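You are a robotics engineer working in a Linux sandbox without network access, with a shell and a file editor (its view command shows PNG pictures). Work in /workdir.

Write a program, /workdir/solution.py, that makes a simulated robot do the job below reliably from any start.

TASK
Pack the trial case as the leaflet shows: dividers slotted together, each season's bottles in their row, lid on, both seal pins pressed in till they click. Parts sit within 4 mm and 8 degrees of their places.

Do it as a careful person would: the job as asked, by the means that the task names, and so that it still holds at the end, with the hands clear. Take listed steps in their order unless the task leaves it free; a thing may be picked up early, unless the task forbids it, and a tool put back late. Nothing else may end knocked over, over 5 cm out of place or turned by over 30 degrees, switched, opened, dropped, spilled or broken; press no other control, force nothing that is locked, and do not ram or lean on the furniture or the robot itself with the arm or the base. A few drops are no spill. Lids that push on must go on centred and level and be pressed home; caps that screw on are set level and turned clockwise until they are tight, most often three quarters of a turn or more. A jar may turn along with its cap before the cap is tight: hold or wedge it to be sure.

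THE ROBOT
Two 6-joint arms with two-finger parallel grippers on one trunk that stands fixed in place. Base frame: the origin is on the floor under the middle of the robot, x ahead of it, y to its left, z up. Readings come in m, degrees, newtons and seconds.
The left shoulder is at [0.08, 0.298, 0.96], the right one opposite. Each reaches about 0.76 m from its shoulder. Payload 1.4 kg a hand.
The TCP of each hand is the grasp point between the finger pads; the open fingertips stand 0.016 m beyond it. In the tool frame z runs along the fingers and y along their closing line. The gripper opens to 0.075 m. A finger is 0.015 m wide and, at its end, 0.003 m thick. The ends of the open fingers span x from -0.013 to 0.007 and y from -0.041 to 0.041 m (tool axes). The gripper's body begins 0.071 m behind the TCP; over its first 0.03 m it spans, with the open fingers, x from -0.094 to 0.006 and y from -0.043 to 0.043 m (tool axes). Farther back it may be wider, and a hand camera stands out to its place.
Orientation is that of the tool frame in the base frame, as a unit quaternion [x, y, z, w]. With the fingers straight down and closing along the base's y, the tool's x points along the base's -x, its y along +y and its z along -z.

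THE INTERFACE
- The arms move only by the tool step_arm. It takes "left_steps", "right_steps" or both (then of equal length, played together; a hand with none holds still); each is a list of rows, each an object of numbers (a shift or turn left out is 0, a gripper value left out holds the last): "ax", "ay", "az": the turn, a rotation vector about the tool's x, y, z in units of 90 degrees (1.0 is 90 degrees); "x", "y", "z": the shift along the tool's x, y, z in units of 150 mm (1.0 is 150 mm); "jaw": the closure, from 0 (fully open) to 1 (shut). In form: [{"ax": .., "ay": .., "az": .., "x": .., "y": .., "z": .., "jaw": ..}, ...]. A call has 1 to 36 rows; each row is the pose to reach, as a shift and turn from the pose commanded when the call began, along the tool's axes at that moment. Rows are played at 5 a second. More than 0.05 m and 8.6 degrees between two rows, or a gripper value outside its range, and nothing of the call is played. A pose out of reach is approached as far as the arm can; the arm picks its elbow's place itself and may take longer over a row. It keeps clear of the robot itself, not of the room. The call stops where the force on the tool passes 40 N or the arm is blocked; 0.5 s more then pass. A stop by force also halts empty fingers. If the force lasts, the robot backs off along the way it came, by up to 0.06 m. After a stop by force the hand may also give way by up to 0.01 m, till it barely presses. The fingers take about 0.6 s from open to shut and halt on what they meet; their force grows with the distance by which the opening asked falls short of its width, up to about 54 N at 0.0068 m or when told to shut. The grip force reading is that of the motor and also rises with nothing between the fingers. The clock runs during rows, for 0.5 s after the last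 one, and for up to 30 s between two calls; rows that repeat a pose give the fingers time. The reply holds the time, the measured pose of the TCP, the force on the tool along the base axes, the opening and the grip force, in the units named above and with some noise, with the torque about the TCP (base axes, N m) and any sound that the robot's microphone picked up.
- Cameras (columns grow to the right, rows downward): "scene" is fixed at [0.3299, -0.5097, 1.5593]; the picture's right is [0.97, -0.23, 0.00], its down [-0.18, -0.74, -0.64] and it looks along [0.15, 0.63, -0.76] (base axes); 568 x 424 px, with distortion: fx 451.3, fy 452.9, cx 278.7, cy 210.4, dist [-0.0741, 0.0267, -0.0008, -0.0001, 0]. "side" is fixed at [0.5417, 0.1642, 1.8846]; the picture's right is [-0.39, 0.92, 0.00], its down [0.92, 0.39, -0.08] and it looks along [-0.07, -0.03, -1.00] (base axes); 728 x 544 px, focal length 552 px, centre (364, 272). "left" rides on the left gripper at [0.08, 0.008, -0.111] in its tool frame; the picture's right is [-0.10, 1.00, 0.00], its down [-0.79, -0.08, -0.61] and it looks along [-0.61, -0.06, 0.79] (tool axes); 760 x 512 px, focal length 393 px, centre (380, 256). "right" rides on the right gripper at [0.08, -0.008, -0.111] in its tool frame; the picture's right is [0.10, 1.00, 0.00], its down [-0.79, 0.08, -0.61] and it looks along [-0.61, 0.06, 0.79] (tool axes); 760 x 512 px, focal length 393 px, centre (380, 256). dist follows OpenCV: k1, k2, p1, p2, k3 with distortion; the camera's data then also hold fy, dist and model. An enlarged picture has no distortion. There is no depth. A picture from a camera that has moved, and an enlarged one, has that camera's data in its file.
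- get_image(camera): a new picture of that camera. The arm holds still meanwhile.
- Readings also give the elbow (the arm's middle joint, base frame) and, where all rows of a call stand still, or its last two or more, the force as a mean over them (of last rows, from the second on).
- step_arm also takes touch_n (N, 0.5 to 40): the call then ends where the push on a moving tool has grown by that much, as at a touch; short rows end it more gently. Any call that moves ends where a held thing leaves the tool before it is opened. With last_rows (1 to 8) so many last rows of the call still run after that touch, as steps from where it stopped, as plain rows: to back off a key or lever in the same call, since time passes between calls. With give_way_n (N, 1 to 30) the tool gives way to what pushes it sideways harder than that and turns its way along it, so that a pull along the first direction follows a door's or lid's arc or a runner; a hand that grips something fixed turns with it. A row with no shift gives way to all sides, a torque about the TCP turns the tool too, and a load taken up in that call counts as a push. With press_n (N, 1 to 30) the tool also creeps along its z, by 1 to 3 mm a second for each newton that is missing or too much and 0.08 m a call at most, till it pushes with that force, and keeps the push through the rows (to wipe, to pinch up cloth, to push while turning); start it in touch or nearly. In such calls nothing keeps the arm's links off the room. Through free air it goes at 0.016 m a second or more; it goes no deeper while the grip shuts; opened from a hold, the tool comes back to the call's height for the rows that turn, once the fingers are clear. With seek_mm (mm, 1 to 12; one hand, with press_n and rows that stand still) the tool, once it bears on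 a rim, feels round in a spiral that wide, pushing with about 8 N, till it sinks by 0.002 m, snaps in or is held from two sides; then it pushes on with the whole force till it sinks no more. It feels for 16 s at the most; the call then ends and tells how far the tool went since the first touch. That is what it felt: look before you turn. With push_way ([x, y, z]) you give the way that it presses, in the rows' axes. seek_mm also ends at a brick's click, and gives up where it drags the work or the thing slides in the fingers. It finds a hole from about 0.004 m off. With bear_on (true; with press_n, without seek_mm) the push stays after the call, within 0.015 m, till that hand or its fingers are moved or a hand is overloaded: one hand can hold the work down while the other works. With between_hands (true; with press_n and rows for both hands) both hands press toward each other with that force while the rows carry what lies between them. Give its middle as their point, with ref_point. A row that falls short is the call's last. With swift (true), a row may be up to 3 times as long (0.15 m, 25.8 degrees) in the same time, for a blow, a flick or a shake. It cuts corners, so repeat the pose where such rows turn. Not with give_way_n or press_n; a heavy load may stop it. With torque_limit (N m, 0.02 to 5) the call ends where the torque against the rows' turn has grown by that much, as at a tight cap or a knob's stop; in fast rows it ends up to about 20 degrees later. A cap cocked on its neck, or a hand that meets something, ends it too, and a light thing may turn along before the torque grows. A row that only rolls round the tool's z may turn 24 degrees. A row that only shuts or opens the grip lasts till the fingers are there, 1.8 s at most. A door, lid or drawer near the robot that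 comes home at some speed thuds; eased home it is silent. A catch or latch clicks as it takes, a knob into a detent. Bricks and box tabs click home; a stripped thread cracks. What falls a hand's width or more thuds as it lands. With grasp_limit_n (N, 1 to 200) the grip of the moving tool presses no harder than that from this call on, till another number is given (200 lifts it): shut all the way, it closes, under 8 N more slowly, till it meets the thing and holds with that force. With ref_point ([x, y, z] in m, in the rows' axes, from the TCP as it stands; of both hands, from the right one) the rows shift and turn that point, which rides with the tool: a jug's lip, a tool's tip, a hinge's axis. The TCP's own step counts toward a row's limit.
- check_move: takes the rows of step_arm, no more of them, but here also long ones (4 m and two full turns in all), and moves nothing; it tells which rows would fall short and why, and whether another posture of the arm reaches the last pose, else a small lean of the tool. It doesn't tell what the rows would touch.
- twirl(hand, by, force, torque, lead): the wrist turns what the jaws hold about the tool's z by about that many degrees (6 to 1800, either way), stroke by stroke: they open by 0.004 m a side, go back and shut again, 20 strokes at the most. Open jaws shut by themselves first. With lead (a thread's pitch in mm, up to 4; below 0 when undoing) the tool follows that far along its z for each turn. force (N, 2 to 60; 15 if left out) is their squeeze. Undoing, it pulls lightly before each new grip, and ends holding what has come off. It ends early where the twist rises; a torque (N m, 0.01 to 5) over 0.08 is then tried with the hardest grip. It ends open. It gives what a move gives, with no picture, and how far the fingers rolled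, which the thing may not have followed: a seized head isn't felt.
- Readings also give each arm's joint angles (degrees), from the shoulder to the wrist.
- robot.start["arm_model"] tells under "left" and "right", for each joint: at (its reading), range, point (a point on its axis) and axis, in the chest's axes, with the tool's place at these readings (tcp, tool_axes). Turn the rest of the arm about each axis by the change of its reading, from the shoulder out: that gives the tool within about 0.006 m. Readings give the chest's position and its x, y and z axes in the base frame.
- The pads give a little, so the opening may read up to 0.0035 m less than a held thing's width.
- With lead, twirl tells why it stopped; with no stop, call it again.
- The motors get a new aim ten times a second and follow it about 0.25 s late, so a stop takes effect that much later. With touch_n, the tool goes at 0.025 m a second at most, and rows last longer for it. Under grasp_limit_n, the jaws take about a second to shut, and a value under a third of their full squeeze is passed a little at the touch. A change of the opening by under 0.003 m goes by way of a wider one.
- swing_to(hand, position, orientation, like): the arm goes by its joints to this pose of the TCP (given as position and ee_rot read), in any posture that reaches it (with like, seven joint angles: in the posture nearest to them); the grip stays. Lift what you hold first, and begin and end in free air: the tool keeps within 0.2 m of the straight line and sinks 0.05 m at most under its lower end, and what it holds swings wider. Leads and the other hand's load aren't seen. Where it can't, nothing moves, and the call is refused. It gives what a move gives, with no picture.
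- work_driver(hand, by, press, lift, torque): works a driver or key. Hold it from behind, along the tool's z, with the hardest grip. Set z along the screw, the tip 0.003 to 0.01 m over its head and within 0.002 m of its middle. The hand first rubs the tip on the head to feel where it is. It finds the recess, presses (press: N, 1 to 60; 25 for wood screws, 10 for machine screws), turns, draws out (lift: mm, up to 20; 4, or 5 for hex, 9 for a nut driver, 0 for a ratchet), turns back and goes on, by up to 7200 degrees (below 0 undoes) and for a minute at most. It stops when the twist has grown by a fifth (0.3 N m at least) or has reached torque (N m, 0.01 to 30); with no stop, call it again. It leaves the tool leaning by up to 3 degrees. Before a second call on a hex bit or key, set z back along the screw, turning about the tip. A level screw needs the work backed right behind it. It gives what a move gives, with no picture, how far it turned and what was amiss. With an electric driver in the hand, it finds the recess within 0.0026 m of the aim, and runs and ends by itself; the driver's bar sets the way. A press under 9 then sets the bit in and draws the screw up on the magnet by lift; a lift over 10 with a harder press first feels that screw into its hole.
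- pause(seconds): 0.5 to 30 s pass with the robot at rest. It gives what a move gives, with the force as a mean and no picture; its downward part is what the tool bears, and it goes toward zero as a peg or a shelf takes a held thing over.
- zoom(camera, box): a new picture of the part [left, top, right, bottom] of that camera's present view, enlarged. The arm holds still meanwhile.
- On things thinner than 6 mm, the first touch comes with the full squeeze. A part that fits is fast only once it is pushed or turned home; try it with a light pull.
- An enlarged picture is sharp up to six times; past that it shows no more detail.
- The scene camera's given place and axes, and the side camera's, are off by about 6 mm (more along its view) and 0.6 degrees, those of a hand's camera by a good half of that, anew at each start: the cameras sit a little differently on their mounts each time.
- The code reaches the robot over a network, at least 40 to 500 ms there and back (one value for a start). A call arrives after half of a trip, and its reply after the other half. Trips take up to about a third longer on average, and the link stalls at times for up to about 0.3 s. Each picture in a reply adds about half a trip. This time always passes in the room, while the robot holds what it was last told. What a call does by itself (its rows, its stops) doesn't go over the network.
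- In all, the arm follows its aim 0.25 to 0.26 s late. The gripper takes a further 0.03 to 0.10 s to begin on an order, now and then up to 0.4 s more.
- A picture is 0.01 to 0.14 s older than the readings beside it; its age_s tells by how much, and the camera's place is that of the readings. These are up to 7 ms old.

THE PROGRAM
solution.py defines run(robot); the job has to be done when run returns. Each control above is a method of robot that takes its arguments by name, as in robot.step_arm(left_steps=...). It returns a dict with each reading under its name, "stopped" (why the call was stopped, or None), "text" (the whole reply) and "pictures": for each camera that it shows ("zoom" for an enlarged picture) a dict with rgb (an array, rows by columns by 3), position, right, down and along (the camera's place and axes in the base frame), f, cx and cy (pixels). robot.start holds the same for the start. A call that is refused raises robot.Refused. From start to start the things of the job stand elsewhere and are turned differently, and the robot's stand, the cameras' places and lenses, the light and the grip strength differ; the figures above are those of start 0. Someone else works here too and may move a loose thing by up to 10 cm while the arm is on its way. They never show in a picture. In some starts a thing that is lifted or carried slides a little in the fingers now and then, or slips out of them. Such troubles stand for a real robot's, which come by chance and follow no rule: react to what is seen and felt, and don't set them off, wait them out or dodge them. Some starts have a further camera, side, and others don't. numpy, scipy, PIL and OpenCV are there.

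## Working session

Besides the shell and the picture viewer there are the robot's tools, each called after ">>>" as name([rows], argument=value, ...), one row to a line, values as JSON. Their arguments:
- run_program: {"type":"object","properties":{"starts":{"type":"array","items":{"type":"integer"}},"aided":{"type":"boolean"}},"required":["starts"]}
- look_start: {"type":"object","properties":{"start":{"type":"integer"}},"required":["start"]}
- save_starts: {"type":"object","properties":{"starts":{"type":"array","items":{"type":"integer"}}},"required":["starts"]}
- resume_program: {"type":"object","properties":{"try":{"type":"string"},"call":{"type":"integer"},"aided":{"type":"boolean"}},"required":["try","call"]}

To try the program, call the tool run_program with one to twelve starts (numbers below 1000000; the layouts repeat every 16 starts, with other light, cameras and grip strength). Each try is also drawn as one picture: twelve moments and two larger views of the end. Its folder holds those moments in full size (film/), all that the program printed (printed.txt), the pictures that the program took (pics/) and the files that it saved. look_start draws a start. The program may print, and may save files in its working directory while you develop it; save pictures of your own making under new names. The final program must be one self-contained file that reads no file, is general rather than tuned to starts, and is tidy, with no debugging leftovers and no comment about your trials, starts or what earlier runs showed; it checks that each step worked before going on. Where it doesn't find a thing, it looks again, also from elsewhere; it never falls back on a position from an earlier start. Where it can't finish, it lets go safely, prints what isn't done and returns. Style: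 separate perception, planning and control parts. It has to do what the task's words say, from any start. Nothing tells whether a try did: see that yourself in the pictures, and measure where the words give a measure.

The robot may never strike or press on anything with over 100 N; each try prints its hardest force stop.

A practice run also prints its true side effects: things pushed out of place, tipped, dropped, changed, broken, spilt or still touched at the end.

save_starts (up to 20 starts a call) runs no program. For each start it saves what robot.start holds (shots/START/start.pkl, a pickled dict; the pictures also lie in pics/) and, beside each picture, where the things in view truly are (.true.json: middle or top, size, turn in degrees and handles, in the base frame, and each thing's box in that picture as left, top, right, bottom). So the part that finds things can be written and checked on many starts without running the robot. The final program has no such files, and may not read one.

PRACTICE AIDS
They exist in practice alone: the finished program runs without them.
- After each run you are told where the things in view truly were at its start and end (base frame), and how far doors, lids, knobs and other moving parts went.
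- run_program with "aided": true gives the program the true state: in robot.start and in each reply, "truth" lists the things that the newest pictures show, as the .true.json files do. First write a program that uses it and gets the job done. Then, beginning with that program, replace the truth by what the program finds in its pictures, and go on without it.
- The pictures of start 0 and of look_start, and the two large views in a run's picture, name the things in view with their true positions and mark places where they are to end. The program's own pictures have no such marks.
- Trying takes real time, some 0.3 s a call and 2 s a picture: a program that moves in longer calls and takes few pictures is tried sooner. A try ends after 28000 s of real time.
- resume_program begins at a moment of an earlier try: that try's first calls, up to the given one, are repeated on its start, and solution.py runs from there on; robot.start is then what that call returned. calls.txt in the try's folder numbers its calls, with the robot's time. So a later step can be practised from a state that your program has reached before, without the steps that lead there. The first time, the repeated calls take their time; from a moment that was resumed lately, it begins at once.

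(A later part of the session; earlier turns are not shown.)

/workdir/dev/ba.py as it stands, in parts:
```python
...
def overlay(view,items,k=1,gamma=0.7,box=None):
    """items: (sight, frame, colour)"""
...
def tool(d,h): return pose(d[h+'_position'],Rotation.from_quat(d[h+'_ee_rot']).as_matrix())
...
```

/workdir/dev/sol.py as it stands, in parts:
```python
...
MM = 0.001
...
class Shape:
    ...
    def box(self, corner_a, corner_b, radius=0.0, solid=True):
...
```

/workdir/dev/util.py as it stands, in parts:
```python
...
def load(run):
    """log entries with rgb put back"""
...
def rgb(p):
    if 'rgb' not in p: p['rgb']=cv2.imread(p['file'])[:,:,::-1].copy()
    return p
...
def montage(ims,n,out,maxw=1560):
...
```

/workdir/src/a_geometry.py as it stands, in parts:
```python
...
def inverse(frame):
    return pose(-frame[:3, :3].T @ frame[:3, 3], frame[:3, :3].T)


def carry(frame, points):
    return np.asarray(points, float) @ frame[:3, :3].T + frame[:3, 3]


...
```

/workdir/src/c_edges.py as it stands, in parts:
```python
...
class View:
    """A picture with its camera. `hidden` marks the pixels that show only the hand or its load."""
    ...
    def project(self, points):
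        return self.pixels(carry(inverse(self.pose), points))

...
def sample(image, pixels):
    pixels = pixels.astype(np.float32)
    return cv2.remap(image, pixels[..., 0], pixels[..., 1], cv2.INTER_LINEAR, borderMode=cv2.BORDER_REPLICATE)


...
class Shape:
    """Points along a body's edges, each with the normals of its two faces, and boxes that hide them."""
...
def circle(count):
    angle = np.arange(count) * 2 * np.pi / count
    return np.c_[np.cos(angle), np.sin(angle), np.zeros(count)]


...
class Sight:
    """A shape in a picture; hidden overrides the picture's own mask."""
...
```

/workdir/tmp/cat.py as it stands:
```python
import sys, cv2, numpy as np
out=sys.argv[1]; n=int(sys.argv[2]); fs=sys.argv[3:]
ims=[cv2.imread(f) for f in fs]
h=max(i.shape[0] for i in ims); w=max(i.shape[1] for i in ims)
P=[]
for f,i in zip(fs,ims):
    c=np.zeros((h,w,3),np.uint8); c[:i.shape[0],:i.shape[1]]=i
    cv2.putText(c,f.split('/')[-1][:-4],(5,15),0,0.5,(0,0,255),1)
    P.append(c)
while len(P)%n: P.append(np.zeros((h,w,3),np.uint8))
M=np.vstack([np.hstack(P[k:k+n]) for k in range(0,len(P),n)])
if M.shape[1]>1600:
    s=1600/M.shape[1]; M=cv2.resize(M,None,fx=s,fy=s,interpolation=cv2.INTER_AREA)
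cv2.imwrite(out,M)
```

```bash
cd /workdir; cat src/d_models.py src/f_kinematics.py dev/base.py dev/util.py dev/build.sh
```

```text
# ======================================================================================
# Perception: edge models of the hand and the parts
# ======================================================================================


def mirrored(points, side):
    """Tool-frame points of the left gripper, given in millimetres; the right one is its mirror image."""
    return np.array(points, float) * [1, 1 if side == "left" else -1, 1] * MM


def finger_shape(side, width):
    """The gripper's contour as its own camera sees it, in the tool frame."""
    w = width / 2 / MM
    lines = [((6.6, -w - 24.9, -57), (6.6, -w - 24.9, -62)), ((6.6, w + 24.9, -57), (6.6, w + 24.9, -68))]
    for s in (-1, 1):
        lines += [((6, s * (w + 3.43), 12), (6, s * (w + 6.79), -7)),
                  ((6, s * (w + 8.35), -14), (6.6, s * (w + 19.43), -42)),
                  ((6, s * (w + 0.8), 14.3), (6, s * (w + 2), 14.3))]
        if s < 0 or w > 12:
            lines.append(((-12.65, s * (w - 0.08), 6), (-45, s * (w + 1.98), -30)))
    if w > 30:
        lines += [((6.6, w - 29, -65), (6.6, w - 12, -65)), ((-0.7, -19, -71.6), (-0.7, 0, -71.6)),
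                  ((2, -w - 24.9, -63.4), (-28, -w - 24.9, -63.4)), ((2, w + 24.9, -70.7), (-26, w + 24.9, -70.7))]
    if w < 4:
        lines.append(((-0.7, 30, -71.6), (-0.7, 38, -71.6)))
    shape = Shape(1.8 * MM)
    for line in lines:
        shape.line(*mirrored(line, side), EX, EX)
    return shape


def gripper_bodies(side, width):
    """Convex pieces that cover the gripper, in the tool frame."""
    w = width / 2 / MM
    tip = [(6, 0, 15), (6, 3, 15), (-6, 0, 15), (-6, 3, 15)]
    knee = [(6, 0, -12), (6, 8, -12), (-29, 0, -12), (-29, 8, -12)]
    root = [(x, y, z) for x in (6.6, -68) for y in (0, 25) for z in (-54, -71)]
    bodies = [(np.array(piece) + [0, w, 0]) * [1, s, 1] for s in (-1, 1) for piece in (tip + knee, knee + root)]
    bodies.append(corners((-10, w - 35, -72), (6.6, w + 25, -65)))
    bodies.append(corners((-94, -42, -101), (0, 42, -71)))
    return [mirrored(body, side) for body in bodies]
# ======================================================================================
# Planning: the arms' reach and errors
# ======================================================================================

FINGERS_DOWN = np.diag([-1.0, 1.0, -1.0])


def hand_axes(yaw=0.0, tilt=0.0, lean=0.0):
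    """Tool axes: fingers down, swung ahead by tilt and to the side by lean, heading along yaw."""
    return rot(yaw * EZ) @ rot(-tilt * EY) @ rot(lean * EX) @ FINGERS_DOWN


class Linkage:
    """An arm's joints: a swivel, three parallel hinges, a side hinge and a roll."""

    JOINTS = [0, 1, 3, 4, 5, 6]

    def __init__(self, start, side):
        model = start["arm_model"][side]
        chest = pose(start["chest position"], np.array(start["chest axes"]).T)
        self.angles = np.array(model["at"])[self.JOINTS] * DEG
        self.limits = np.array(model["range"])[self.JOINTS] * DEG
        self.points = carry(chest, model["point"])[self.JOINTS]
        self.axes = unit(np.array(model["axis"])[self.JOINTS] @ chest[:3, :3].T)
        tool = chest @ pose(model["tcp"], np.array(model["tool_axes"]).T)
        self.foot, shoulder, elbow, wrist, side_hinge, roll = self.points
        crossing = roll + self.axes[5] * (self.axes[5] @ (side_hinge - roll))
        self.shoulder = np.array([norm((shoulder - self.foot)[:2]), shoulder[2]])
        self.lengths = norm(elbow - shoulder), norm(wrist - elbow), norm(crossing - wrist)
        self.crossing = carry(inverse(tool), crossing)
        angles, _, axes, _ = self.posture(tool)
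        self.signs = np.sign(np.sum(axes * self.axes, -1))
        self.zeros = self.angles - self.signs * angles

    def posture(self, tools):
        """Geometric joint angles, joint places and axes for tool frames, and the length the arm has to spare."""
        tools = np.asarray(tools)
        upper, fore, hand = self.lengths
        fingers, closing = tools[..., :3, 2], tools[..., :3, 1]
        crossing = tools[..., :3, :3] @ self.crossing + tools[..., :3, 3]
        out = unit((crossing - self.foot) * [1, 1, 0])
        hinge = np.cross(EZ, out)
        side = unit(np.cross(hinge, fingers))
        link = np.cross(side, hinge)
        wrist = crossing - hand * link
        shoulder = self.foot * [1, 1, 0] + self.shoulder[0] * out + self.shoulder[1] * EZ
        span = norm(wrist - shoulder)
        bend = np.arccos(np.clip((span ** 2 - upper ** 2 - fore ** 2) / (2 * upper * fore), -1, 1))

        def angle(v, a, b):
            return np.arctan2(np.sum(v * b, -1), np.sum(v * a, -1))

        lift = angle(wrist - shoulder, EZ, out) - np.arctan2(fore * np.sin(bend), upper + fore * np.cos(bend))
        elbow = shoulder + upper * (np.sin(lift)[..., None] * out + np.cos(lift)[..., None] * EZ)
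        angles = [angle(out, EX, EY), lift, bend, wrap(angle(link, EZ, out) - lift - bend),
                  angle(fingers, link, -hinge), angle(closing, np.cross(fingers, side), -side)]
        places = [np.broadcast_to(self.foot, wrist.shape), shoulder, elbow, wrist, crossing, crossing]
        axes = [np.broadcast_to(EZ, wrist.shape), hinge, hinge, hinge, side, fingers]
        return np.stack(angles, -1), np.stack(places, -2), np.stack(axes, -2), upper + fore - span

    def ease(self, tools):
        """How far inside its reach the arm is: 0 at a joint's end or fully stretched, 1 comfortably within."""
        angles, _, _, spare = self.posture(tools)
        angles = self.zeros + self.signs * angles
        room = np.minimum(angles - self.limits[:, 0], self.limits[:, 1] - angles).min(-1)
        return np.minimum(room / (20 * DEG), spare / 0.05)

    def error_slopes(self, tool):
        """The twist of the tool for each joint's offset, and for the sag of shoulder and elbow under gravity."""
        _, places, axes, _ = self.posture(tool)
        slopes = np.c_[np.cross(axes, tool[:3, 3] - places), axes].T
        levers = norm((places[4] - places[1:3])[:, :2]) / 0.4
        return np.c_[slopes, slopes[:, 1:3] * levers]
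import numpy as np, cv2, pickle, time
from scipy.spatial.transform import Rotation
np.set_printoptions(precision=4,suppress=True,linewidth=200)
def rot(v): return Rotation.from_rotvec(v).as_matrix()
def rotvec(R): return Rotation.from_matrix(R).as_rotvec()
def pose(p,R=np.eye(3)):
    T=np.eye(4); T[:3,:3]=R; T[:3,3]=p; return T
def inv(T): return pose(-T[:3,:3].T@T[:3,3],T[:3,:3].T)
DOWN=np.diag([-1.,1,-1])
def hand_rot(yaw=0,tilt=0,side=0):
    return rot([0,0,np.radians(yaw)])@rot([0,-np.radians(tilt),0])@rot([np.radians(side),0,0])@DOWN
class Rec:
    def __init__(s,robot):
        s._r=robot; s.log=[]; s.start=robot.start; s.Refused=robot.Refused; s._add('start',{},robot.start)
    def _add(s,n,k,r):
        d={a:b for a,b in r.items() if a!='pictures'}
        d['pictures']={c:{a:b for a,b in p.items() if a!='rgb'} for c,p in r.get('pictures',{}).items()}
        s.log.append((n,k,d))
    def __getattr__(s,n):
        f=getattr(s._r,n)
        def g(**k):
            r=f(**k); s._add(n,k,r); return r
        return g
    def save(s): pickle.dump(s.log,open('log.pkl','wb'))
class Arm:
    def __init__(s,robot,h):
        s.robot=robot; s.h=h; s.read(robot.start); s.cmd=s.T.copy()
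    def read(s,r):
        s.r=r; s.T=pose(r[s.h+'_position'],Rotation.from_quat(r[s.h+'_ee_rot']).as_matrix()); s.F=np.array(r[s.h+'_wrist_force'])
    def go(s,T,step=0.035,jaw=None,hold=0,**kw):
        A=s.cmd; dp=T[:3,3]-A[:3,3]; dr=rotvec(A[:3,:3].T@T[:3,:3])
        n=int(max(1,np.ceil(np.linalg.norm(dp)/step),np.ceil(np.degrees(np.linalg.norm(dr))/7.5)))
        P=[pose(A[:3,3]+dp*i/n,A[:3,:3]@rot(dr*i/n)) for i in range(1,n+1)]+[T]*hold
        while P:
            rows=[]
            for Q in P[:36]:
                D=inv(s.cmd)@Q; t=D[:3,3]/0.15; a=rotvec(D[:3,:3])/(np.pi/2)
                row=dict(zip(['x','y','z','ax','ay','az'],map(float,[*t,*a])))
                if jaw is not None: row['jaw']=jaw
                rows.append(row)
            r=s.robot.step_arm(**{s.h+'_steps':rows},**kw); s.read(r); s.cmd=Q; P=P[36:]
            if r['stopped']:
                print('STOP',r['stopped']); s.cmd=s.T.copy(); break
        return r
    def err(s,T=None):
        T=s.cmd if T is None else T
        return np.round(np.r_[(s.T[:3,3]-T[:3,3])*1000,np.degrees(rotvec(s.T[:3,:3]@T[:3,:3].T))],1)
def run(robot):
    robot=Rec(robot)
    try: main(robot)
    finally: robot.save()
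import pickle, glob, json, os, cv2, numpy as np
np.set_printoptions(precision=4,suppress=True,linewidth=220)
def load(run):
    """log entries with rgb put back"""
    log=pickle.load(open(f'{run}/log.pkl','rb'))
    fs=sorted(glob.glob(f'{run}/pics/*.png'),key=lambda f:int(os.path.basename(f).split('_')[0]))
    first=[f for f in fs if os.path.basename(f).startswith('000_')]
    rest=[f for f in fs if f not in first]
    need=sum(len(d['pictures']) for n,k,d in log[1:])
    rest=rest[len(rest)-need:]
    for i,(n,k,d) in enumerate(log):
        for c,p in d['pictures'].items():
            p['file']=f'{run}/pics/000_{c}.png' if i==0 else rest.pop(0)
    return log
def rgb(p):
    if 'rgb' not in p: p['rgb']=cv2.imread(p['file'])[:,:,::-1].copy()
    return p
def ray(p,u,v):
    d=p['along']+p['right']*(u-p['cx'])/p['f']+p['down']*(v-p['cy'])/p['f']; return d/np.linalg.norm(d)
def onz(p,u,v,z):
    d=ray(p,u,v); return p['position']+d*(z-p['position'][2])/d[2]
def tri(*obs):
    A=np.zeros((3,3)); b=np.zeros(3)
    for p,u,v in obs:
        d=ray(p,u,v); M=np.eye(3)-np.outer(d,d); A+=M; b+=M@p['position']
    return np.linalg.solve(A,b)
def montage(ims,n,out,maxw=1560):
    h=max(i.shape[0] for i in ims); w=max(i.shape[1] for i in ims); P=[]
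    for i in ims:
        c=np.zeros((h,w,3),np.uint8); c[:i.shape[0],:i.shape[1]]=i; P.append(c)
    while len(P)%n: P.append(np.zeros((h,w,3),np.uint8))
    M=np.vstack([np.hstack(P[k:k+n]) for k in range(0,len(P),n)])
    if M.shape[1]>maxw:
        s=maxw/M.shape[1]; M=cv2.resize(M,None,fx=s,fy=s,interpolation=cv2.INTER_AREA)
    cv2.imwrite(out,M)
def crop(f,box,k,gamma=0.6,grid=20):
    im=cv2.imread(f) if isinstance(f,str) else f
    x0,y0,x1,y1=box
    c=cv2.resize(im[y0:y1,x0:x1],None,fx=k,fy=k,interpolation=cv2.INTER_CUBIC)
    c=(255*(c/255.)**gamma).astype(np.uint8)
    if grid:
        for x in range(-(-x0//grid)*grid,x1,grid):
            cv2.putText(c,str(x),(int((x-x0)*k)-10,10),0,0.3,(0,0,255),1)
            for y in range(-(-y0//grid)*grid,y1,grid):
                cv2.circle(c,(int((x-x0)*k),int((y-y0)*k)),1,(0,0,255),-1)
        for y in range(-(-y0//grid)*grid,y1,grid): cv2.putText(c,str(y),(0,int((y-y0)*k)+3),0,0.3,(0,0,255),1)
    return c
#!/bin/bash
# usage: build.sh [extra dev file]
cd /workdir
python3 - "$@" <<'P'
import sys,glob
parts=[open(f).read().strip('\n') for f in sorted(glob.glob('src/*.py'))+sys.argv[1:]]
open('solution.py','w').write('\n\n\n'.join(parts)+'\n')
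open('dev/sol.py','w').write('\n\n\n'.join(parts[:len(parts)-len(sys.argv[1:])])+'\n')
P
```

```bash
cd /workdir; cat dev/c2.py dev/o2.py dev/ba.py dev/e3.py; ls runs/007_start2/pics runs/007_start2
```

```text
from ba import *
def build(p,arg):
    S=Shape(4.137*MM); q={k:v*MM for k,v in p.items()}
    for s in(-1,1):
        for a,b,i,o,e in((EX,EY,q['xi'],q['xo'],0.089),(EY,EX,q['yi'],q['yo'],0.066)):
            S.line(s*i*a-e*b+q['zr']*EZ,s*i*a+e*b+q['zr']*EZ,EZ,-s*a,q['ri'])
            S.line(s*o*a-e*b+q['zr']*EZ,s*o*a+e*b+q['zr']*EZ,EZ,s*a,q['r'])
            S.solids.append(np.sort([s*(i+0.0008)*a-(e+0.004)*b,s*(o-0.0008)*a+(e+0.004)*b+(q['zr']-0.0012)*EZ],0))
        S.box((-q['xe'],s*q['yo'],q['ze0']),(q['xe'],s*q['ye'],q['ze']),q['re'])
        S.hole(np.array([0,s*q['yh'],q['ze']]),q['rh'])
        S.box((s*q['xo'],-q['yl2'],q['zl0']),(s*q['xl'],q['yl2'],q['zl']),q['re'])
        S.box((-q['xo'],s*q['yo'],q['zl0']),(q['xo'],s*q['yl'],q['zl']),q['re'])
        for t in(-1,1):
            S.line((s*q['xo'],t*q['yo'],0.010),(s*q['xo'],t*q['yo'],0.044),s*EX,t*EY,q['rc'])
            for g,f in((q['g0'],-t),(q['g1'],t)):
                for x in(-q['pitch']/2,q['pitch']/2): S.line((x+t*g,s*q['yrib'],0.01),(x+t*g,s*q['yrib'],0.052),-s*EY,f*EX)
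                for y in(-q['pitch'],0,q['pitch']): S.line((s*q['xrib'],y+t*g,0.01),(s*q['xrib'],y+t*g,0.052),-s*EX,f*EY)
    S.line((-q['xo'],-0.06,q['zb0']),(-q['xo'],0.06,q['zb0']),-EX,-EX)
    return S
par=dict(xi=67.4,yi=90.7,xo=71.1,yo=94.5,zr=62.5,r=1.8,ri=1.8,rc=3,re=0.7,xe=16.1,ye=135.2,ze0=42.7,ze=50,yh=122.3,rh=3.35,pitch=46,g0=1.8,g1=4.3,yrib=86.6,xrib=63.5,xl=76,yl=99.5,yl2=99.5,zl0=45,zl=50,zb0=6)
MX={2:[7.45,-1.92,-2.63,0,.2,.14],1:[1.61,3.19,-1.59,-.51,.09,.13],0:[-.08,.13,-1.86,.28,-.06,-.56]}
def views(run,s):
    log=load(run); out={}
    M=nudged(inverse(tool(log[0][2],'left'))@View(rgb(log[0][2]['pictures']['left'])).pose,np.array(MX[s])*spread(1,1))
    for i,(n,k,d) in enumerate(log):
        if 'left_position' in d: last=d; j=i
        if i and d['pictures']:
            v=View(rgb(list(d['pictures'].values())[0])); v.pose=M; v.hidden=v.hiding(gripper_bodies('left',last['left_width'])); v.T=tool(last,'left'); v.M=M; v.pose=v.T@M; v.i=i
            out.setdefault(j+1,[]).append(v)
    return log,out
if __name__=='__main__':
    G=[]; KS={}
    for s,run,use in [(2,'005',range(37)),(2,'006',range(24)),(1,'005',range(37)),(0,'005',range(37))]:
        log,V=views(f'../runs/{run}_start{s}',s); L=min(t['centre'] for t in log[0][2]['truth'] if t['name']=='long divider')
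        C=pose([L[0]+0.037,L[1]-0.29,0.74]); KS[s]=Linkage(log[0][2],'left')
        for i,vs in V.items():
            if i not in use or (run=='006' and i in(10,13)): continue
            place=lambda x,vs=vs,C=C:[inverse(nudged(v.T,x)@v.M)@C for v in vs]
            G.append(dict(x=None,sigma=spread(20,10),place=place,items=[(v,0,None) for v in vs],name=f'{run}_{s}_{i}',T=vs[0].T,s=s))
    def slopes(o):
        T=o['T']; R=T[:3,:3]; Z=np.zeros((3,3))
        return np.c_[KS[o['s']].error_slopes(T)*np.array([1,1,1,3,2,4,.5,.5])*DEG,np.eye(6)[:,:3]*3*MM,np.block([[R,Z],[Z,R]])*spread(1,0.3)]
    def model(s,noise=spread(.4,.12)):
        gs=[o for o in G if o['s']==s and o['x'] is not None]; w=np.ones(len(gs))
        for it in range(10):
            A=np.vstack([k*slopes(o)/noise[:,None] for o,k in zip(gs,w)]); b=np.hstack([k*o['x']/noise for o,k in zip(gs,w)])
            c=np.linalg.solve(A.T@A+np.eye(A.shape[1]),A.T@b)
            w=np.array([1/np.sqrt(1+np.mean(((o['x']-slopes(o)@c)/noise)**2)) for o in gs])
        return c
    seed={2:[-0.15,-2.9,-1.58,-.34,-2.41,1.63],1:[-.8,-1,-6.68,.03,2.31,2.18],0:[-.43,-.33,-2.97,1.37,-1.4,-3.11]}
    for s in seed:
        [o for o in G if o['s']==s][0]['x']=seed[s]*spread(1,1)
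        for k in range(3):
            c=model(s)
            for o in G:
                if o['s']==s:
                    x0=slopes(o)@c; o['x']=x0+fit_edges([Sight(o['items'][0][0],build(par,0))],lambda x:o['place'](x0+x),spread(2,.5),reaches=(8,4,3) if k<2 else (4,3)).x
    free=[k for k in par if k not in('ze','pitch')]
    bundle2(build,par,free,G,iters=10,reach=4,prior=2)
    for s in seed:
        c=model(s); print(s,(c*np.r_[1,1,1,3,2,4,.5,.5,3,3,3,1,1,1,.3,.3,.3]).round(2))
        E=np.array([(o['x']-slopes(o)@c)/spread(1,1) for o in G if o['s']==s]); print('  rms',np.sqrt((E**2).mean(0)).round(2),'max',abs(E).max(0).round(2),np.round([o['sup'] for o in G if o['s']==s],2))
        pickle.dump(c,open(f'kin{s}.pkl','wb'))
    montage([overlay(v,[(Sight(v,build(par,a)),o['place'](o['x'])[0])]) for o,j in [(G[17],1),(G[18],0)] for v,a,_ in o['items'][j:j+1]],2,'../tmp/a.png')
from o1 import *
ims=[]
def init(o,build,par,j,sig):
    v,a,_=o['items'][j]; n=len(o['x'])
    f=search_edges(Sight(v,build(par,a)),lambda x:[o['place'](np.r_[x,np.zeros(n-6)])[j]] if 0 else [inverse(v.pose)@nudged(o['P'],x)],sig); o['P']=nudged(o['P'],f.x)
# dividers
def dv(p,arg):
    S=Shape(3.137*MM)
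    for x,l in((-108,p['ls']),(-72,p['ls']),(-36,p['ls']),(0,p['ll']),(36,p['ll'])):
        S.box(np.array([x-p['t'],-l,p['z0']])*MM,np.array([x+p['t'],l,62])*MM)
    S.solids.append(np.array([[-122,-45,0],[50,45,22]])*MM)
    return S
par=dict(ls=67,ll=90,t=1.5,z0=6)
G=[group(pose([.443,.44,.736]),[536,538,540,542,544,546,548,550,635,636],spread(5,.5))]
bundle2(dv,par,['z0'],G,iters=10,reach=5);bundle2(dv,par,list(par),G,iters=5,reach=2); show(G,dv,par)
def bt(p,arg):
    return Round(np.array([(p['r0'],0),(p['r'],p['z1']),(p['r'],p['z2']),(p['r3'],74),(p['rc'],p['z4']),(p['rc'],96),(p['r5'],p['z5'])])*MM,np.array([(p['r'],p['b0']),(p['r'],p['b1']),(p['rc'],p['b2'])])*MM,step=1.137*MM)
par=dict(r0=17,r=20,z1=5,z2=68,r3=17.5,rc=13,z4=80,r5=11,z5=98,b0=25,b1=57,b2=80)
G=[group(pose([.603,.017,.736]),[610,611,613,614,507,509,505],spread(5,.1)),group(pose([.588,-.08,.736]),[610,613,507,509,505],spread(5,.1))]
bundle2(bt,par,['b1'],G,iters=8,reach=10);bundle2(bt,par,[k for k in par if k!='z5'],G,iters=10,reach=6); ims+=show(G,bt,par)[1:4:2]
def pn(p,arg):
    return Round(np.array([(p['r0'],p['z0']),(p['r'],3),(p['r'],p['z1']),(p['R']-1.5,p['z1']+0.01),(p['R'],p['z1']+2),(p['R'],p['z2']-2),(p['R1'],p['z2'])])*MM,step=0.737*MM)
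par=dict(r0=1.5,z0=0,r=3,z1=14,R=8.5,R1=7,z2=34)
X=onz(cam(628),240,268,0.737); print(X)
G=[group(pose([*X[:2],.736]),[628,627,622,630,536,521,515],spread(3,.1))]
bundle2(pn,par,['z1','z2','R'],G,iters=12,reach=14);bundle2(pn,par,list(par),G,iters=8,reach=4); ims+=show(G,pn,par,10)[:3:2]
def ld(p,arg):
    S=Shape(3.137*MM); q={k:v*MM for k,v in p.items()}
    S.box((-q['x'],-q['y'],0),(q['x'],q['y'],q['z']),q['r'])
    S.box((-q['hx'],-q['hy'],q['z']),(q['hx'],q['hy'],q['hz']),q['hr'])
    for s in(-1,1):
        S.box((-q['ex'],s*q['y'],0),(q['ex'],s*q['ey'],q['ez'])); S.hole(np.array([0,s*q['yh'],q['ez']]),q['rh'])
    return S
par=dict(x=76,y=99.2,z=57,r=2,hx=8,hy=40,hz=77,hr=2.5,ex=16,ey=135,ez=4,yh=122,rh=4.5)
H=tri((cam(642),395,295),(cam(645),280,255),(cam(552),382,157)); hole=tri((cam(639),535,391),(cam(552),212,61)); print(H,hole)
d=H-hole
G=[group(flat_pose(0.703,0.511,.736,np.arctan2(d[1],d[0])-np.pi/2),[552,641,644,638,647,639,642,645],spread(5,[.3,.3,5]))]
bundle2(ld,par,['x','y','z','hz'],G,iters=12,reach=8);bundle2(ld,par,list(par),G,iters=6,reach=4); ims+=show(G,ld,par)[:4]
montage(ims,4,'../tmp/a.png')
from util import *
from sol import *
def overlay(view,items,k=1,gamma=0.7,box=None):
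    """items: (sight, frame, colour)"""
    im=view.rgb[:,:,::-1]; o=np.zeros(2)
    if box is not None:
        box=[int(max(0,b)) for b in box]; im=im[box[1]:box[3],box[0]:box[2]]; o=np.array(box[:2])
    im=cv2.resize(im,None,fx=k,fy=k,interpolation=cv2.INTER_CUBIC); im=(255*(im/255.)**gamma).astype(np.uint8)
    for s,T,*c in items:
        P,px,n=s.visible(T)
        if not len(P): continue
        off,st=edge_candidates(view,px,n,3); ok=((abs(off)<1.2)&(st>0.15)).any(1)
        for q,g in zip(px,ok):
            q=((q-o+0.5)*k-0.5)*16
            cv2.circle(im,(int(q[0]),int(q[1])),16,(c[0] if c else (0,255,0)) if g else (0,0,255),-1,cv2.LINE_AA,4)
    return im
def tool(d,h): return pose(d[h+'_position'],Rotation.from_quat(d[h+'_ee_rot']).as_matrix())
def bundle(build,par,free,obs,iters=6,reach=3,prior=2.0):
    """obs: dicts view,T(cam from shape),arg,hidden,sigma,T0. build(par,arg)->Shape whose row count is fixed (step huge trick avoided by matching)."""
    for it in range(iters):
        H=np.eye(len(free))/prior**2; g=np.zeros(len(free)); blocks=[]; res=[]; cache={}
        for o in obs:
            key=o.get('arg')
            if key not in cache: cache[key]=[build(par,key)]+[build({**par,k:par[k]+1e-4},key) for k in free]
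            S=cache[key]; v=o['view']; T=o['T']; eye=inverse(T)[:3,3]
            P,px,n=Sight(v,S[0],o.get('hidden')).visible(T)
            if len(P)<10: continue
            Jp=[]
            for s in S[1:]:
                Q=s.outline(eye)[0]; from scipy.spatial import cKDTree
                dd,ii=cKDTree(Q).query(P); j=np.sum((v.pixels(carry(T,Q[ii]))-px)*n,1)/1e-4; j[dd>1e-6]=0; Jp.append(j)
            Jp=np.array(Jp).T.reshape(len(P),-1)
            sg=o.get('sigma',spread(20,10))
            Jc=np.array([np.sum((v.pixels(carry(T@nudged(np.eye(4),1e-3*e),P))-px)*n,1)/1e-3 for e in np.diag(sg)]).T
            off,st=edge_candidates(v,px,n,reach)
            wd=max(0.7,reach/2*0.7**it)
            w=st*np.exp(-0.5*(off/wd)**2); w/=w.sum(1,keepdims=True)+0.25
            W=w.sum(1); b=(w*off).sum(1); res.append(((abs(off)<1.2)&(st>0.15)).any(1).mean())
            A=np.linalg.inv(Jc.T@(W[:,None]*Jc)+np.eye(6)); B=Jc.T@(W[:,None]*Jp); gc=Jc.T@b
            H+=Jp.T@(W[:,None]*Jp)-B.T@A@B; g+=Jp.T@b-B.T@A@gc; blocks.append((o,A,B,gc,sg))
        dp=np.linalg.solve(H,g)
        for k,d in zip(free,dp): par[k]+=d
        for o,A,B,gc,sg in blocks: o['T']=o['T']@nudged(np.eye(4),sg*(A@(gc-B@dp)))
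    print('support',np.mean(res).round(3),' '.join(f'{k}={par[k]:.2f}({s:.2f})' for k,s in zip(free,np.sqrt(np.diag(np.linalg.inv(H))))))
    return par
from scipy.spatial import cKDTree
def bundle2(build,par,free,groups,iters=6,reach=3,prior=2.0):
    """groups: dict(x,sigma,place(x)->frames,items=[(view,arg,hidden)])"""
    p0=np.array([par[k] for k in free])
    for it in range(iters):
        H=np.eye(len(free))/prior**2; g=-(np.array([par[k] for k in free])-p0)/prior**2; blocks=[]; res=[]; cache={}
        for o in groups:
            sg=o['sigma']; F=o['place'](o['x']); FM=[o['place'](o['x']+1e-3*e) for e in np.diag(sg)]
            A=np.eye(len(sg)); gc=-o['x']/sg; B=np.zeros((len(sg),len(free))); sup=[]
            for i,(v,key,hid) in enumerate(o['items']):
                if key not in cache: cache[key]=[build(par,key)]+[build({**par,k:par[k]+1e-4},key) for k in free]
                S=cache[key]; T=F[i]; eye=inverse(T)[:3,3]
                P,px,n=Sight(v,S[0],hid).visible(T)
                if len(P)<10: continue
                Jp=np.zeros((len(P),len(free)))
                for c,s in enumerate(S[1:]):
                    Q=s.outline(eye)[0]
                    dd,ii=cKDTree(Q).query(P); j=np.sum((v.pixels(carry(T,Q[ii]))-px)*n,1)/1e-4; j[dd>1e-6]=0; Jp[:,c]=j
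                Jc=np.array([np.sum((v.pixels(carry(f[i],P))-px)*n,1)/1e-3 for f in FM]).T
                off,st=edge_candidates(v,px,n,reach)
                wd=max(0.7,reach/2*0.7**it)
                w=st*np.exp(-0.5*(off/wd)**2); w/=w.sum(1,keepdims=True)+0.25
                W=w.sum(1); b=(w*off).sum(1); sup.append(((abs(off)<1.2)&(st>0.15)).any(1).mean())
                A+=Jc.T@(W[:,None]*Jc); B+=Jc.T@(W[:,None]*Jp); gc+=Jc.T@b
                H+=Jp.T@(W[:,None]*Jp); g+=Jp.T@b
            A=np.linalg.inv(A); H-=B.T@A@B; g-=B.T@A@gc; blocks.append((o,A,B,gc,sg)); res+=sup; o['sup']=np.mean(sup) if sup else 0; o['doubt']=np.sqrt(np.diag(A))*sg
        dp=np.linalg.solve(H,g)
        for k,d in zip(free,dp): par[k]+=d
        for o,A,B,gc,sg in blocks: o['x']=o['x']+sg*(A@(gc-B@dp))
    print('support',np.mean(res).round(3),' '.join(f'{k}={par[k]:.2f}({s:.2f})' for k,s in zip(free,np.sqrt(np.diag(np.linalg.inv(H))))))
    return par
def proj(p,X):
    d=np.array(X)-p['position']; x,y,z=d@p['right'],d@p['down'],d@p['along']
    x/=z;y/=z
    if 'dist' in p:
        k=p['dist']; r=x*x+y*y; s=1+k[0]*r+k[1]*r*r; x*=s;y*=s
    return np.array([p['cx']+p['f']*x,p['cy']+p.get('fy',p['f'])*y])
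def main(robot):
    a=Arm(robot,'left'); b=Arm(robot,'right')
    a.go(pose([0.36,0.22,0.93],hand_rot(-90,50)),hold=2)
    b.go(pose([0.36,-0.1,0.87],hand_rot(0,0)),hold=2)
    robot.get_image(camera='left')
    b.go(pose([0.36,-0.1,0.87],hand_rot(-70,0)),hold=2)
    robot.get_image(camera='left')
runs/007_start2:
calls.txt
film
film.png
log.pkl
pics
printed.txt
solution.py

runs/007_start2/pics:
000_left.json
000_left.png
000_right.json
000_right.png
000_scene.json
000_scene.png
000_side.json
000_side.png
004_left.json
004_left.png
006_left.json
006_left.png
```

View /workdir/start0/pics/000_scene.png

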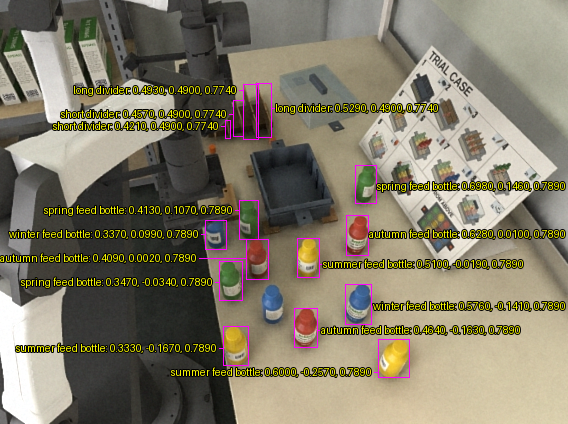

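View /workdir/start0/pics/000_side.png

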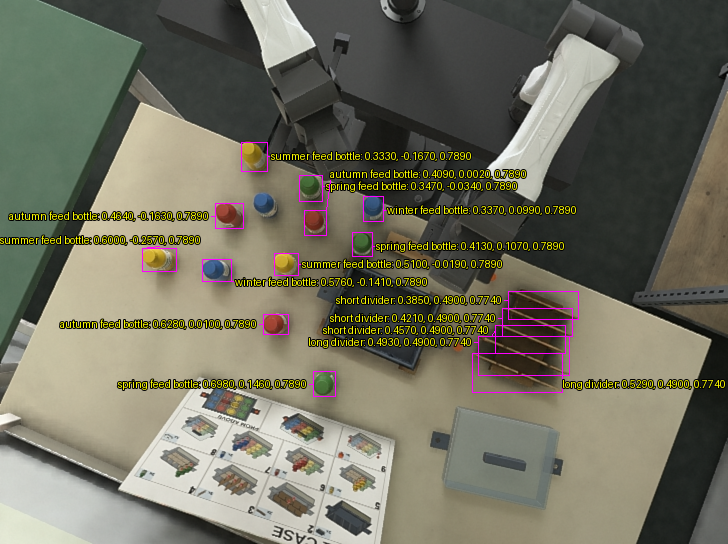

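```bash
cd /workdir; python3 tmp/cat.py tmp/a.png 2 runs/007_start2/pics/004_left.png runs/007_start2/pics/006_left.png; ls runs/007_start2/film
```

```text
00_0s.png
01_0s.png
02_0s.png
03_7s.png
04_7s.png
05_7s.png
06_7s.png
07_7s.png
08_7s.png
09_12s.png
10_12s.png
11_12s.png
```

View /workdir/tmp/a.png

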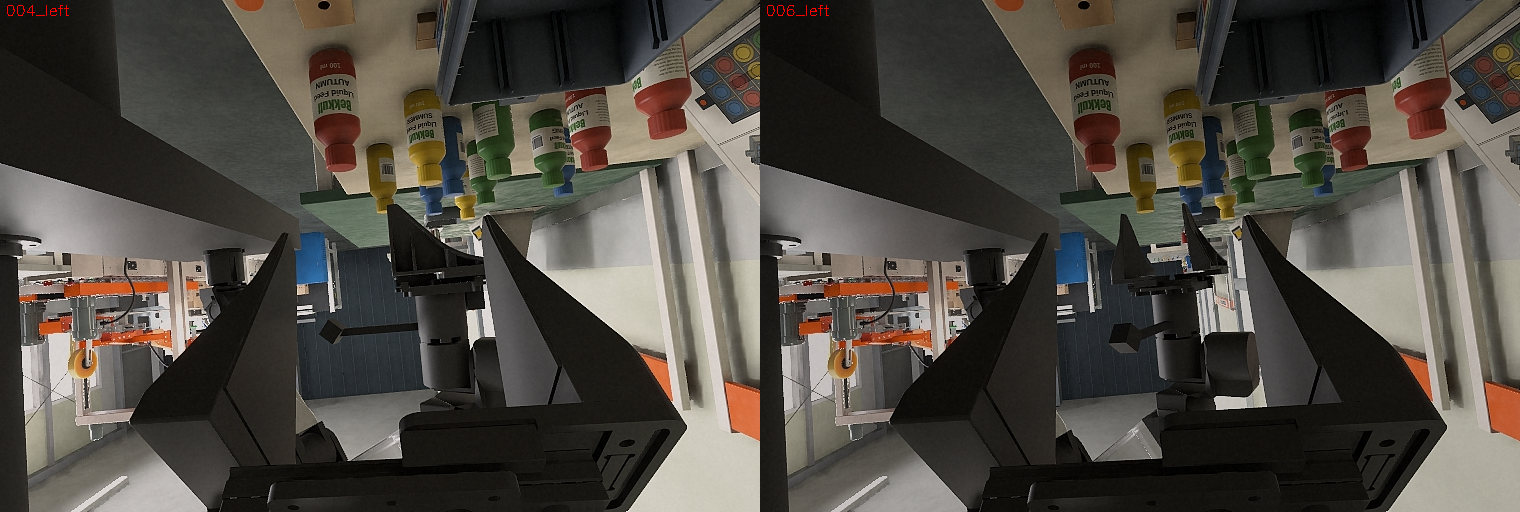

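View /workdir/runs/007_start2/film.png

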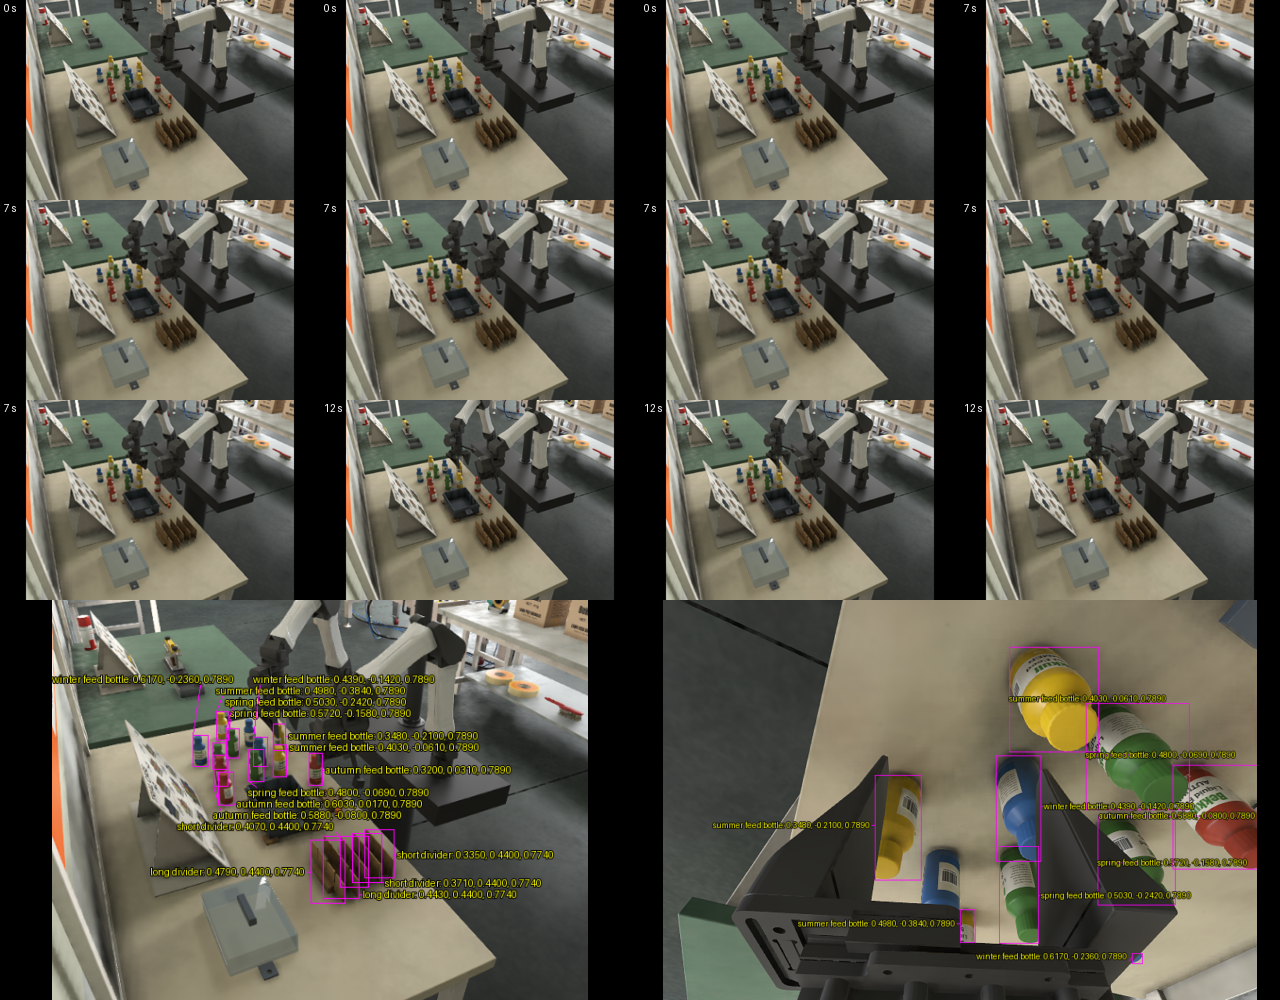

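```bash
cd /workdir/dev; cat > h1.py <<'E'
from ba import *
log=load('../runs/007_start2')
for i,(n,k,d) in enumerate(log): print(i,n,list(d['pictures']))
ims=[]
for i,ax in((4,0),(6,1)):
    v=View(rgb(log[i][2]['pictures']['left'])); T=tool(log[i-1][2],'right')
    k=3
    a=np.arange(-150*k,130*k)/k; z=np.arange(-260*k,30*k)/k
    A,Z=np.meshgrid(a,z)
    P=np.stack([A,0*A,Z],-1) if ax==0 else np.stack([0*A-44,A,Z],-1)
    im=sample(v.rgb,v.project(carry(T,P*MM)))[:,:,::-1]; im=(255*(im/255.)**0.55).astype(np.uint8)
    for x in range(-140,130,20):
        cv2.putText(im,str(x),((x+150)*k-12,12),0,0.4,(0,0,255),1)
        for y in range(-240,30,20): cv2.circle(im,((x+150)*k,(y+260)*k),1,(0,0,255),-1)
    for y in range(-240,30,20): cv2.putText(im,str(y),(0,(y+260)*k+4),0,0.4,(0,0,255),1)
    ims.append(im)
montage(ims,2,'../tmp/a.png',1700)
E
python3 h1.py
```

```text
0 start ['scene', 'right', 'left', 'side']
1 step_arm []
2 step_arm []
3 get_image ['left']
4 step_arm []
5 get_image ['left']Traceback (most recent call last):
  File "/workdir/dev/h1.py", line 6, in <module>
    v=View(rgb(log[i][2]['pictures']['left'])); T=tool(log[i-1][2],'right')
               ~~~~~~~~~~~~~~~~~~~~~^^^^^^^^
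KeyError: 'left'
```

View /workdir/tmp/a.png

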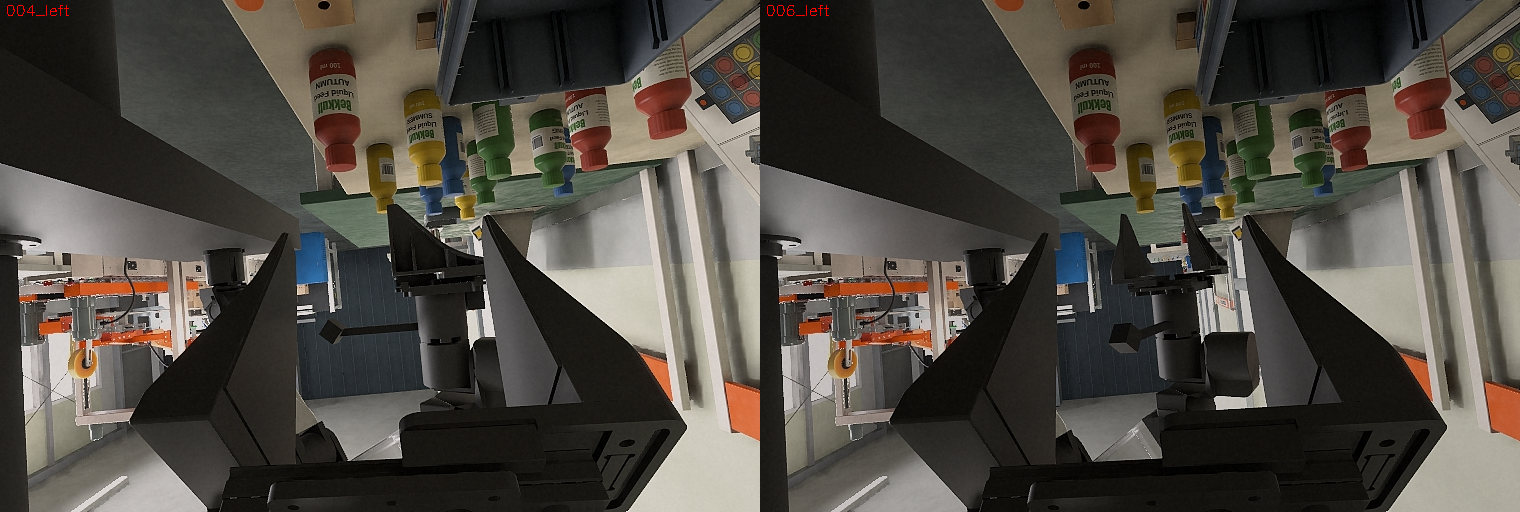

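```bash
cd /workdir/dev; sed -i 's/((4,0),(6,1))/((3,0),(5,1))/; /print(i,n/d' h1.py; python3 h1.py
```

```text
(no output)
```

View /workdir/tmp/a.png

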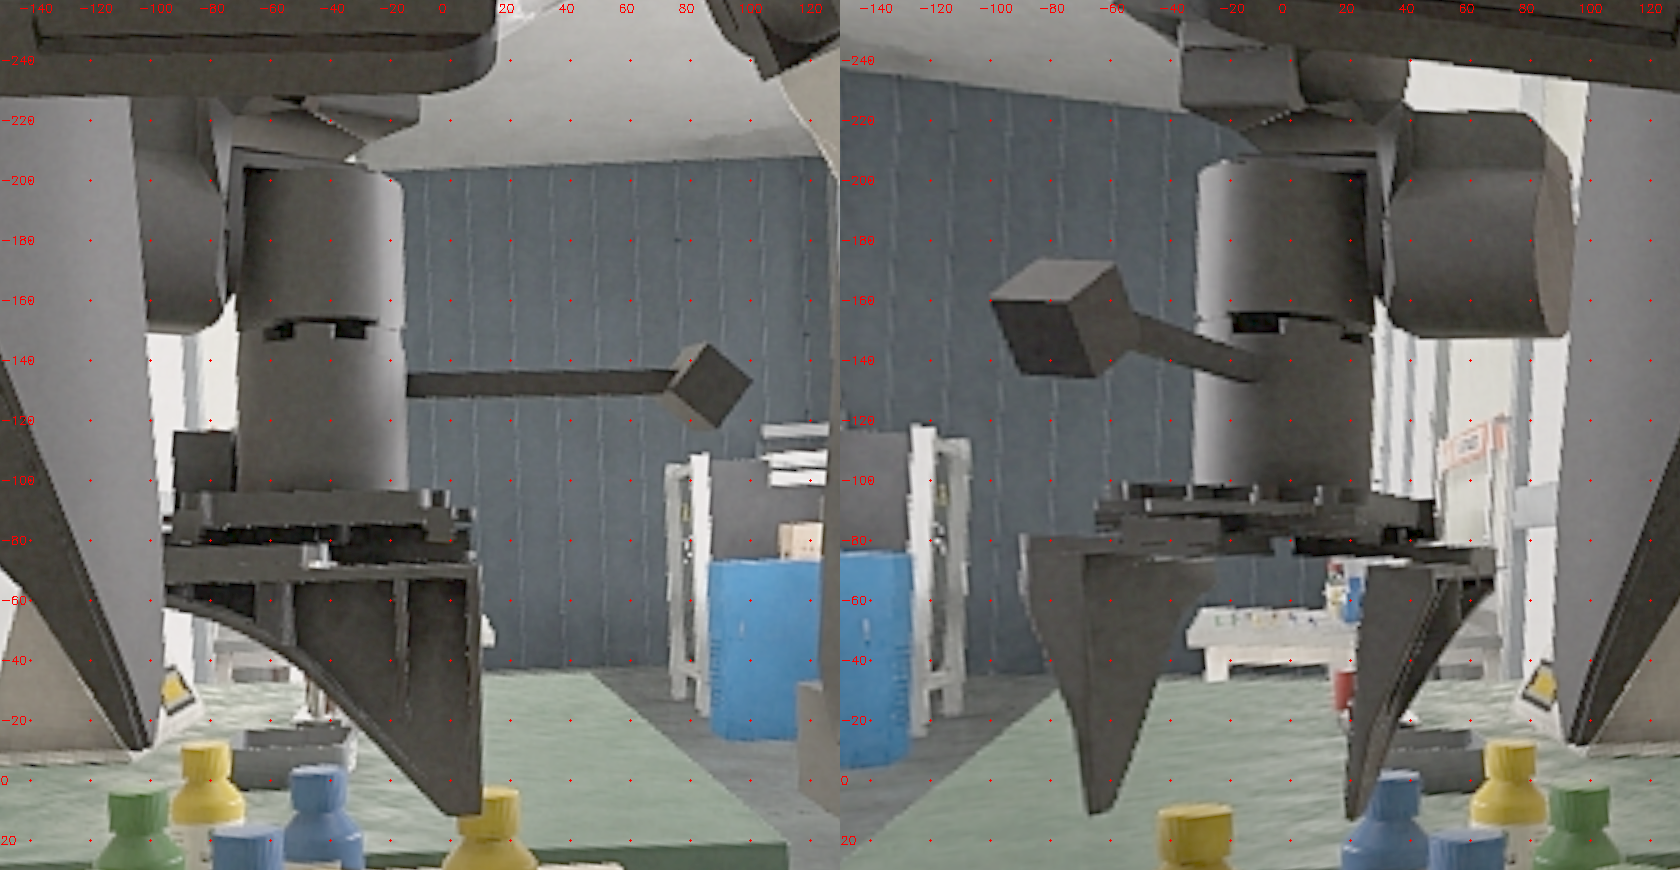

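```bash
cd /workdir/dev; cat > h2.py <<'E'
from ba import *
def plate(p,arg):
    S=Shape(10.137*MM); q={k:v*MM for k,v in p.items()}
    S.box((q['x0'],-q['y'],q['z0']),(q['x1'],q['y'],q['z1'])); return S
V=[]
for s in range(16):
    d=pickle.load(open(f'../shots/{s}/start.pkl','rb'))
    V+=[View(d['pictures'][c]) for c in('scene','side')]
par=dict(x0=-50,x1=170,y=420,z0=850,z1=895)
montage([overlay(v,[(Sight(v,plate(par,0)),inverse(v.pose))],gamma=0.5) for v in [V[1],V[4],V[5],V[2]]],2,'../tmp/a.png')
E
python3 h2.py
```

```text
(no output)
```

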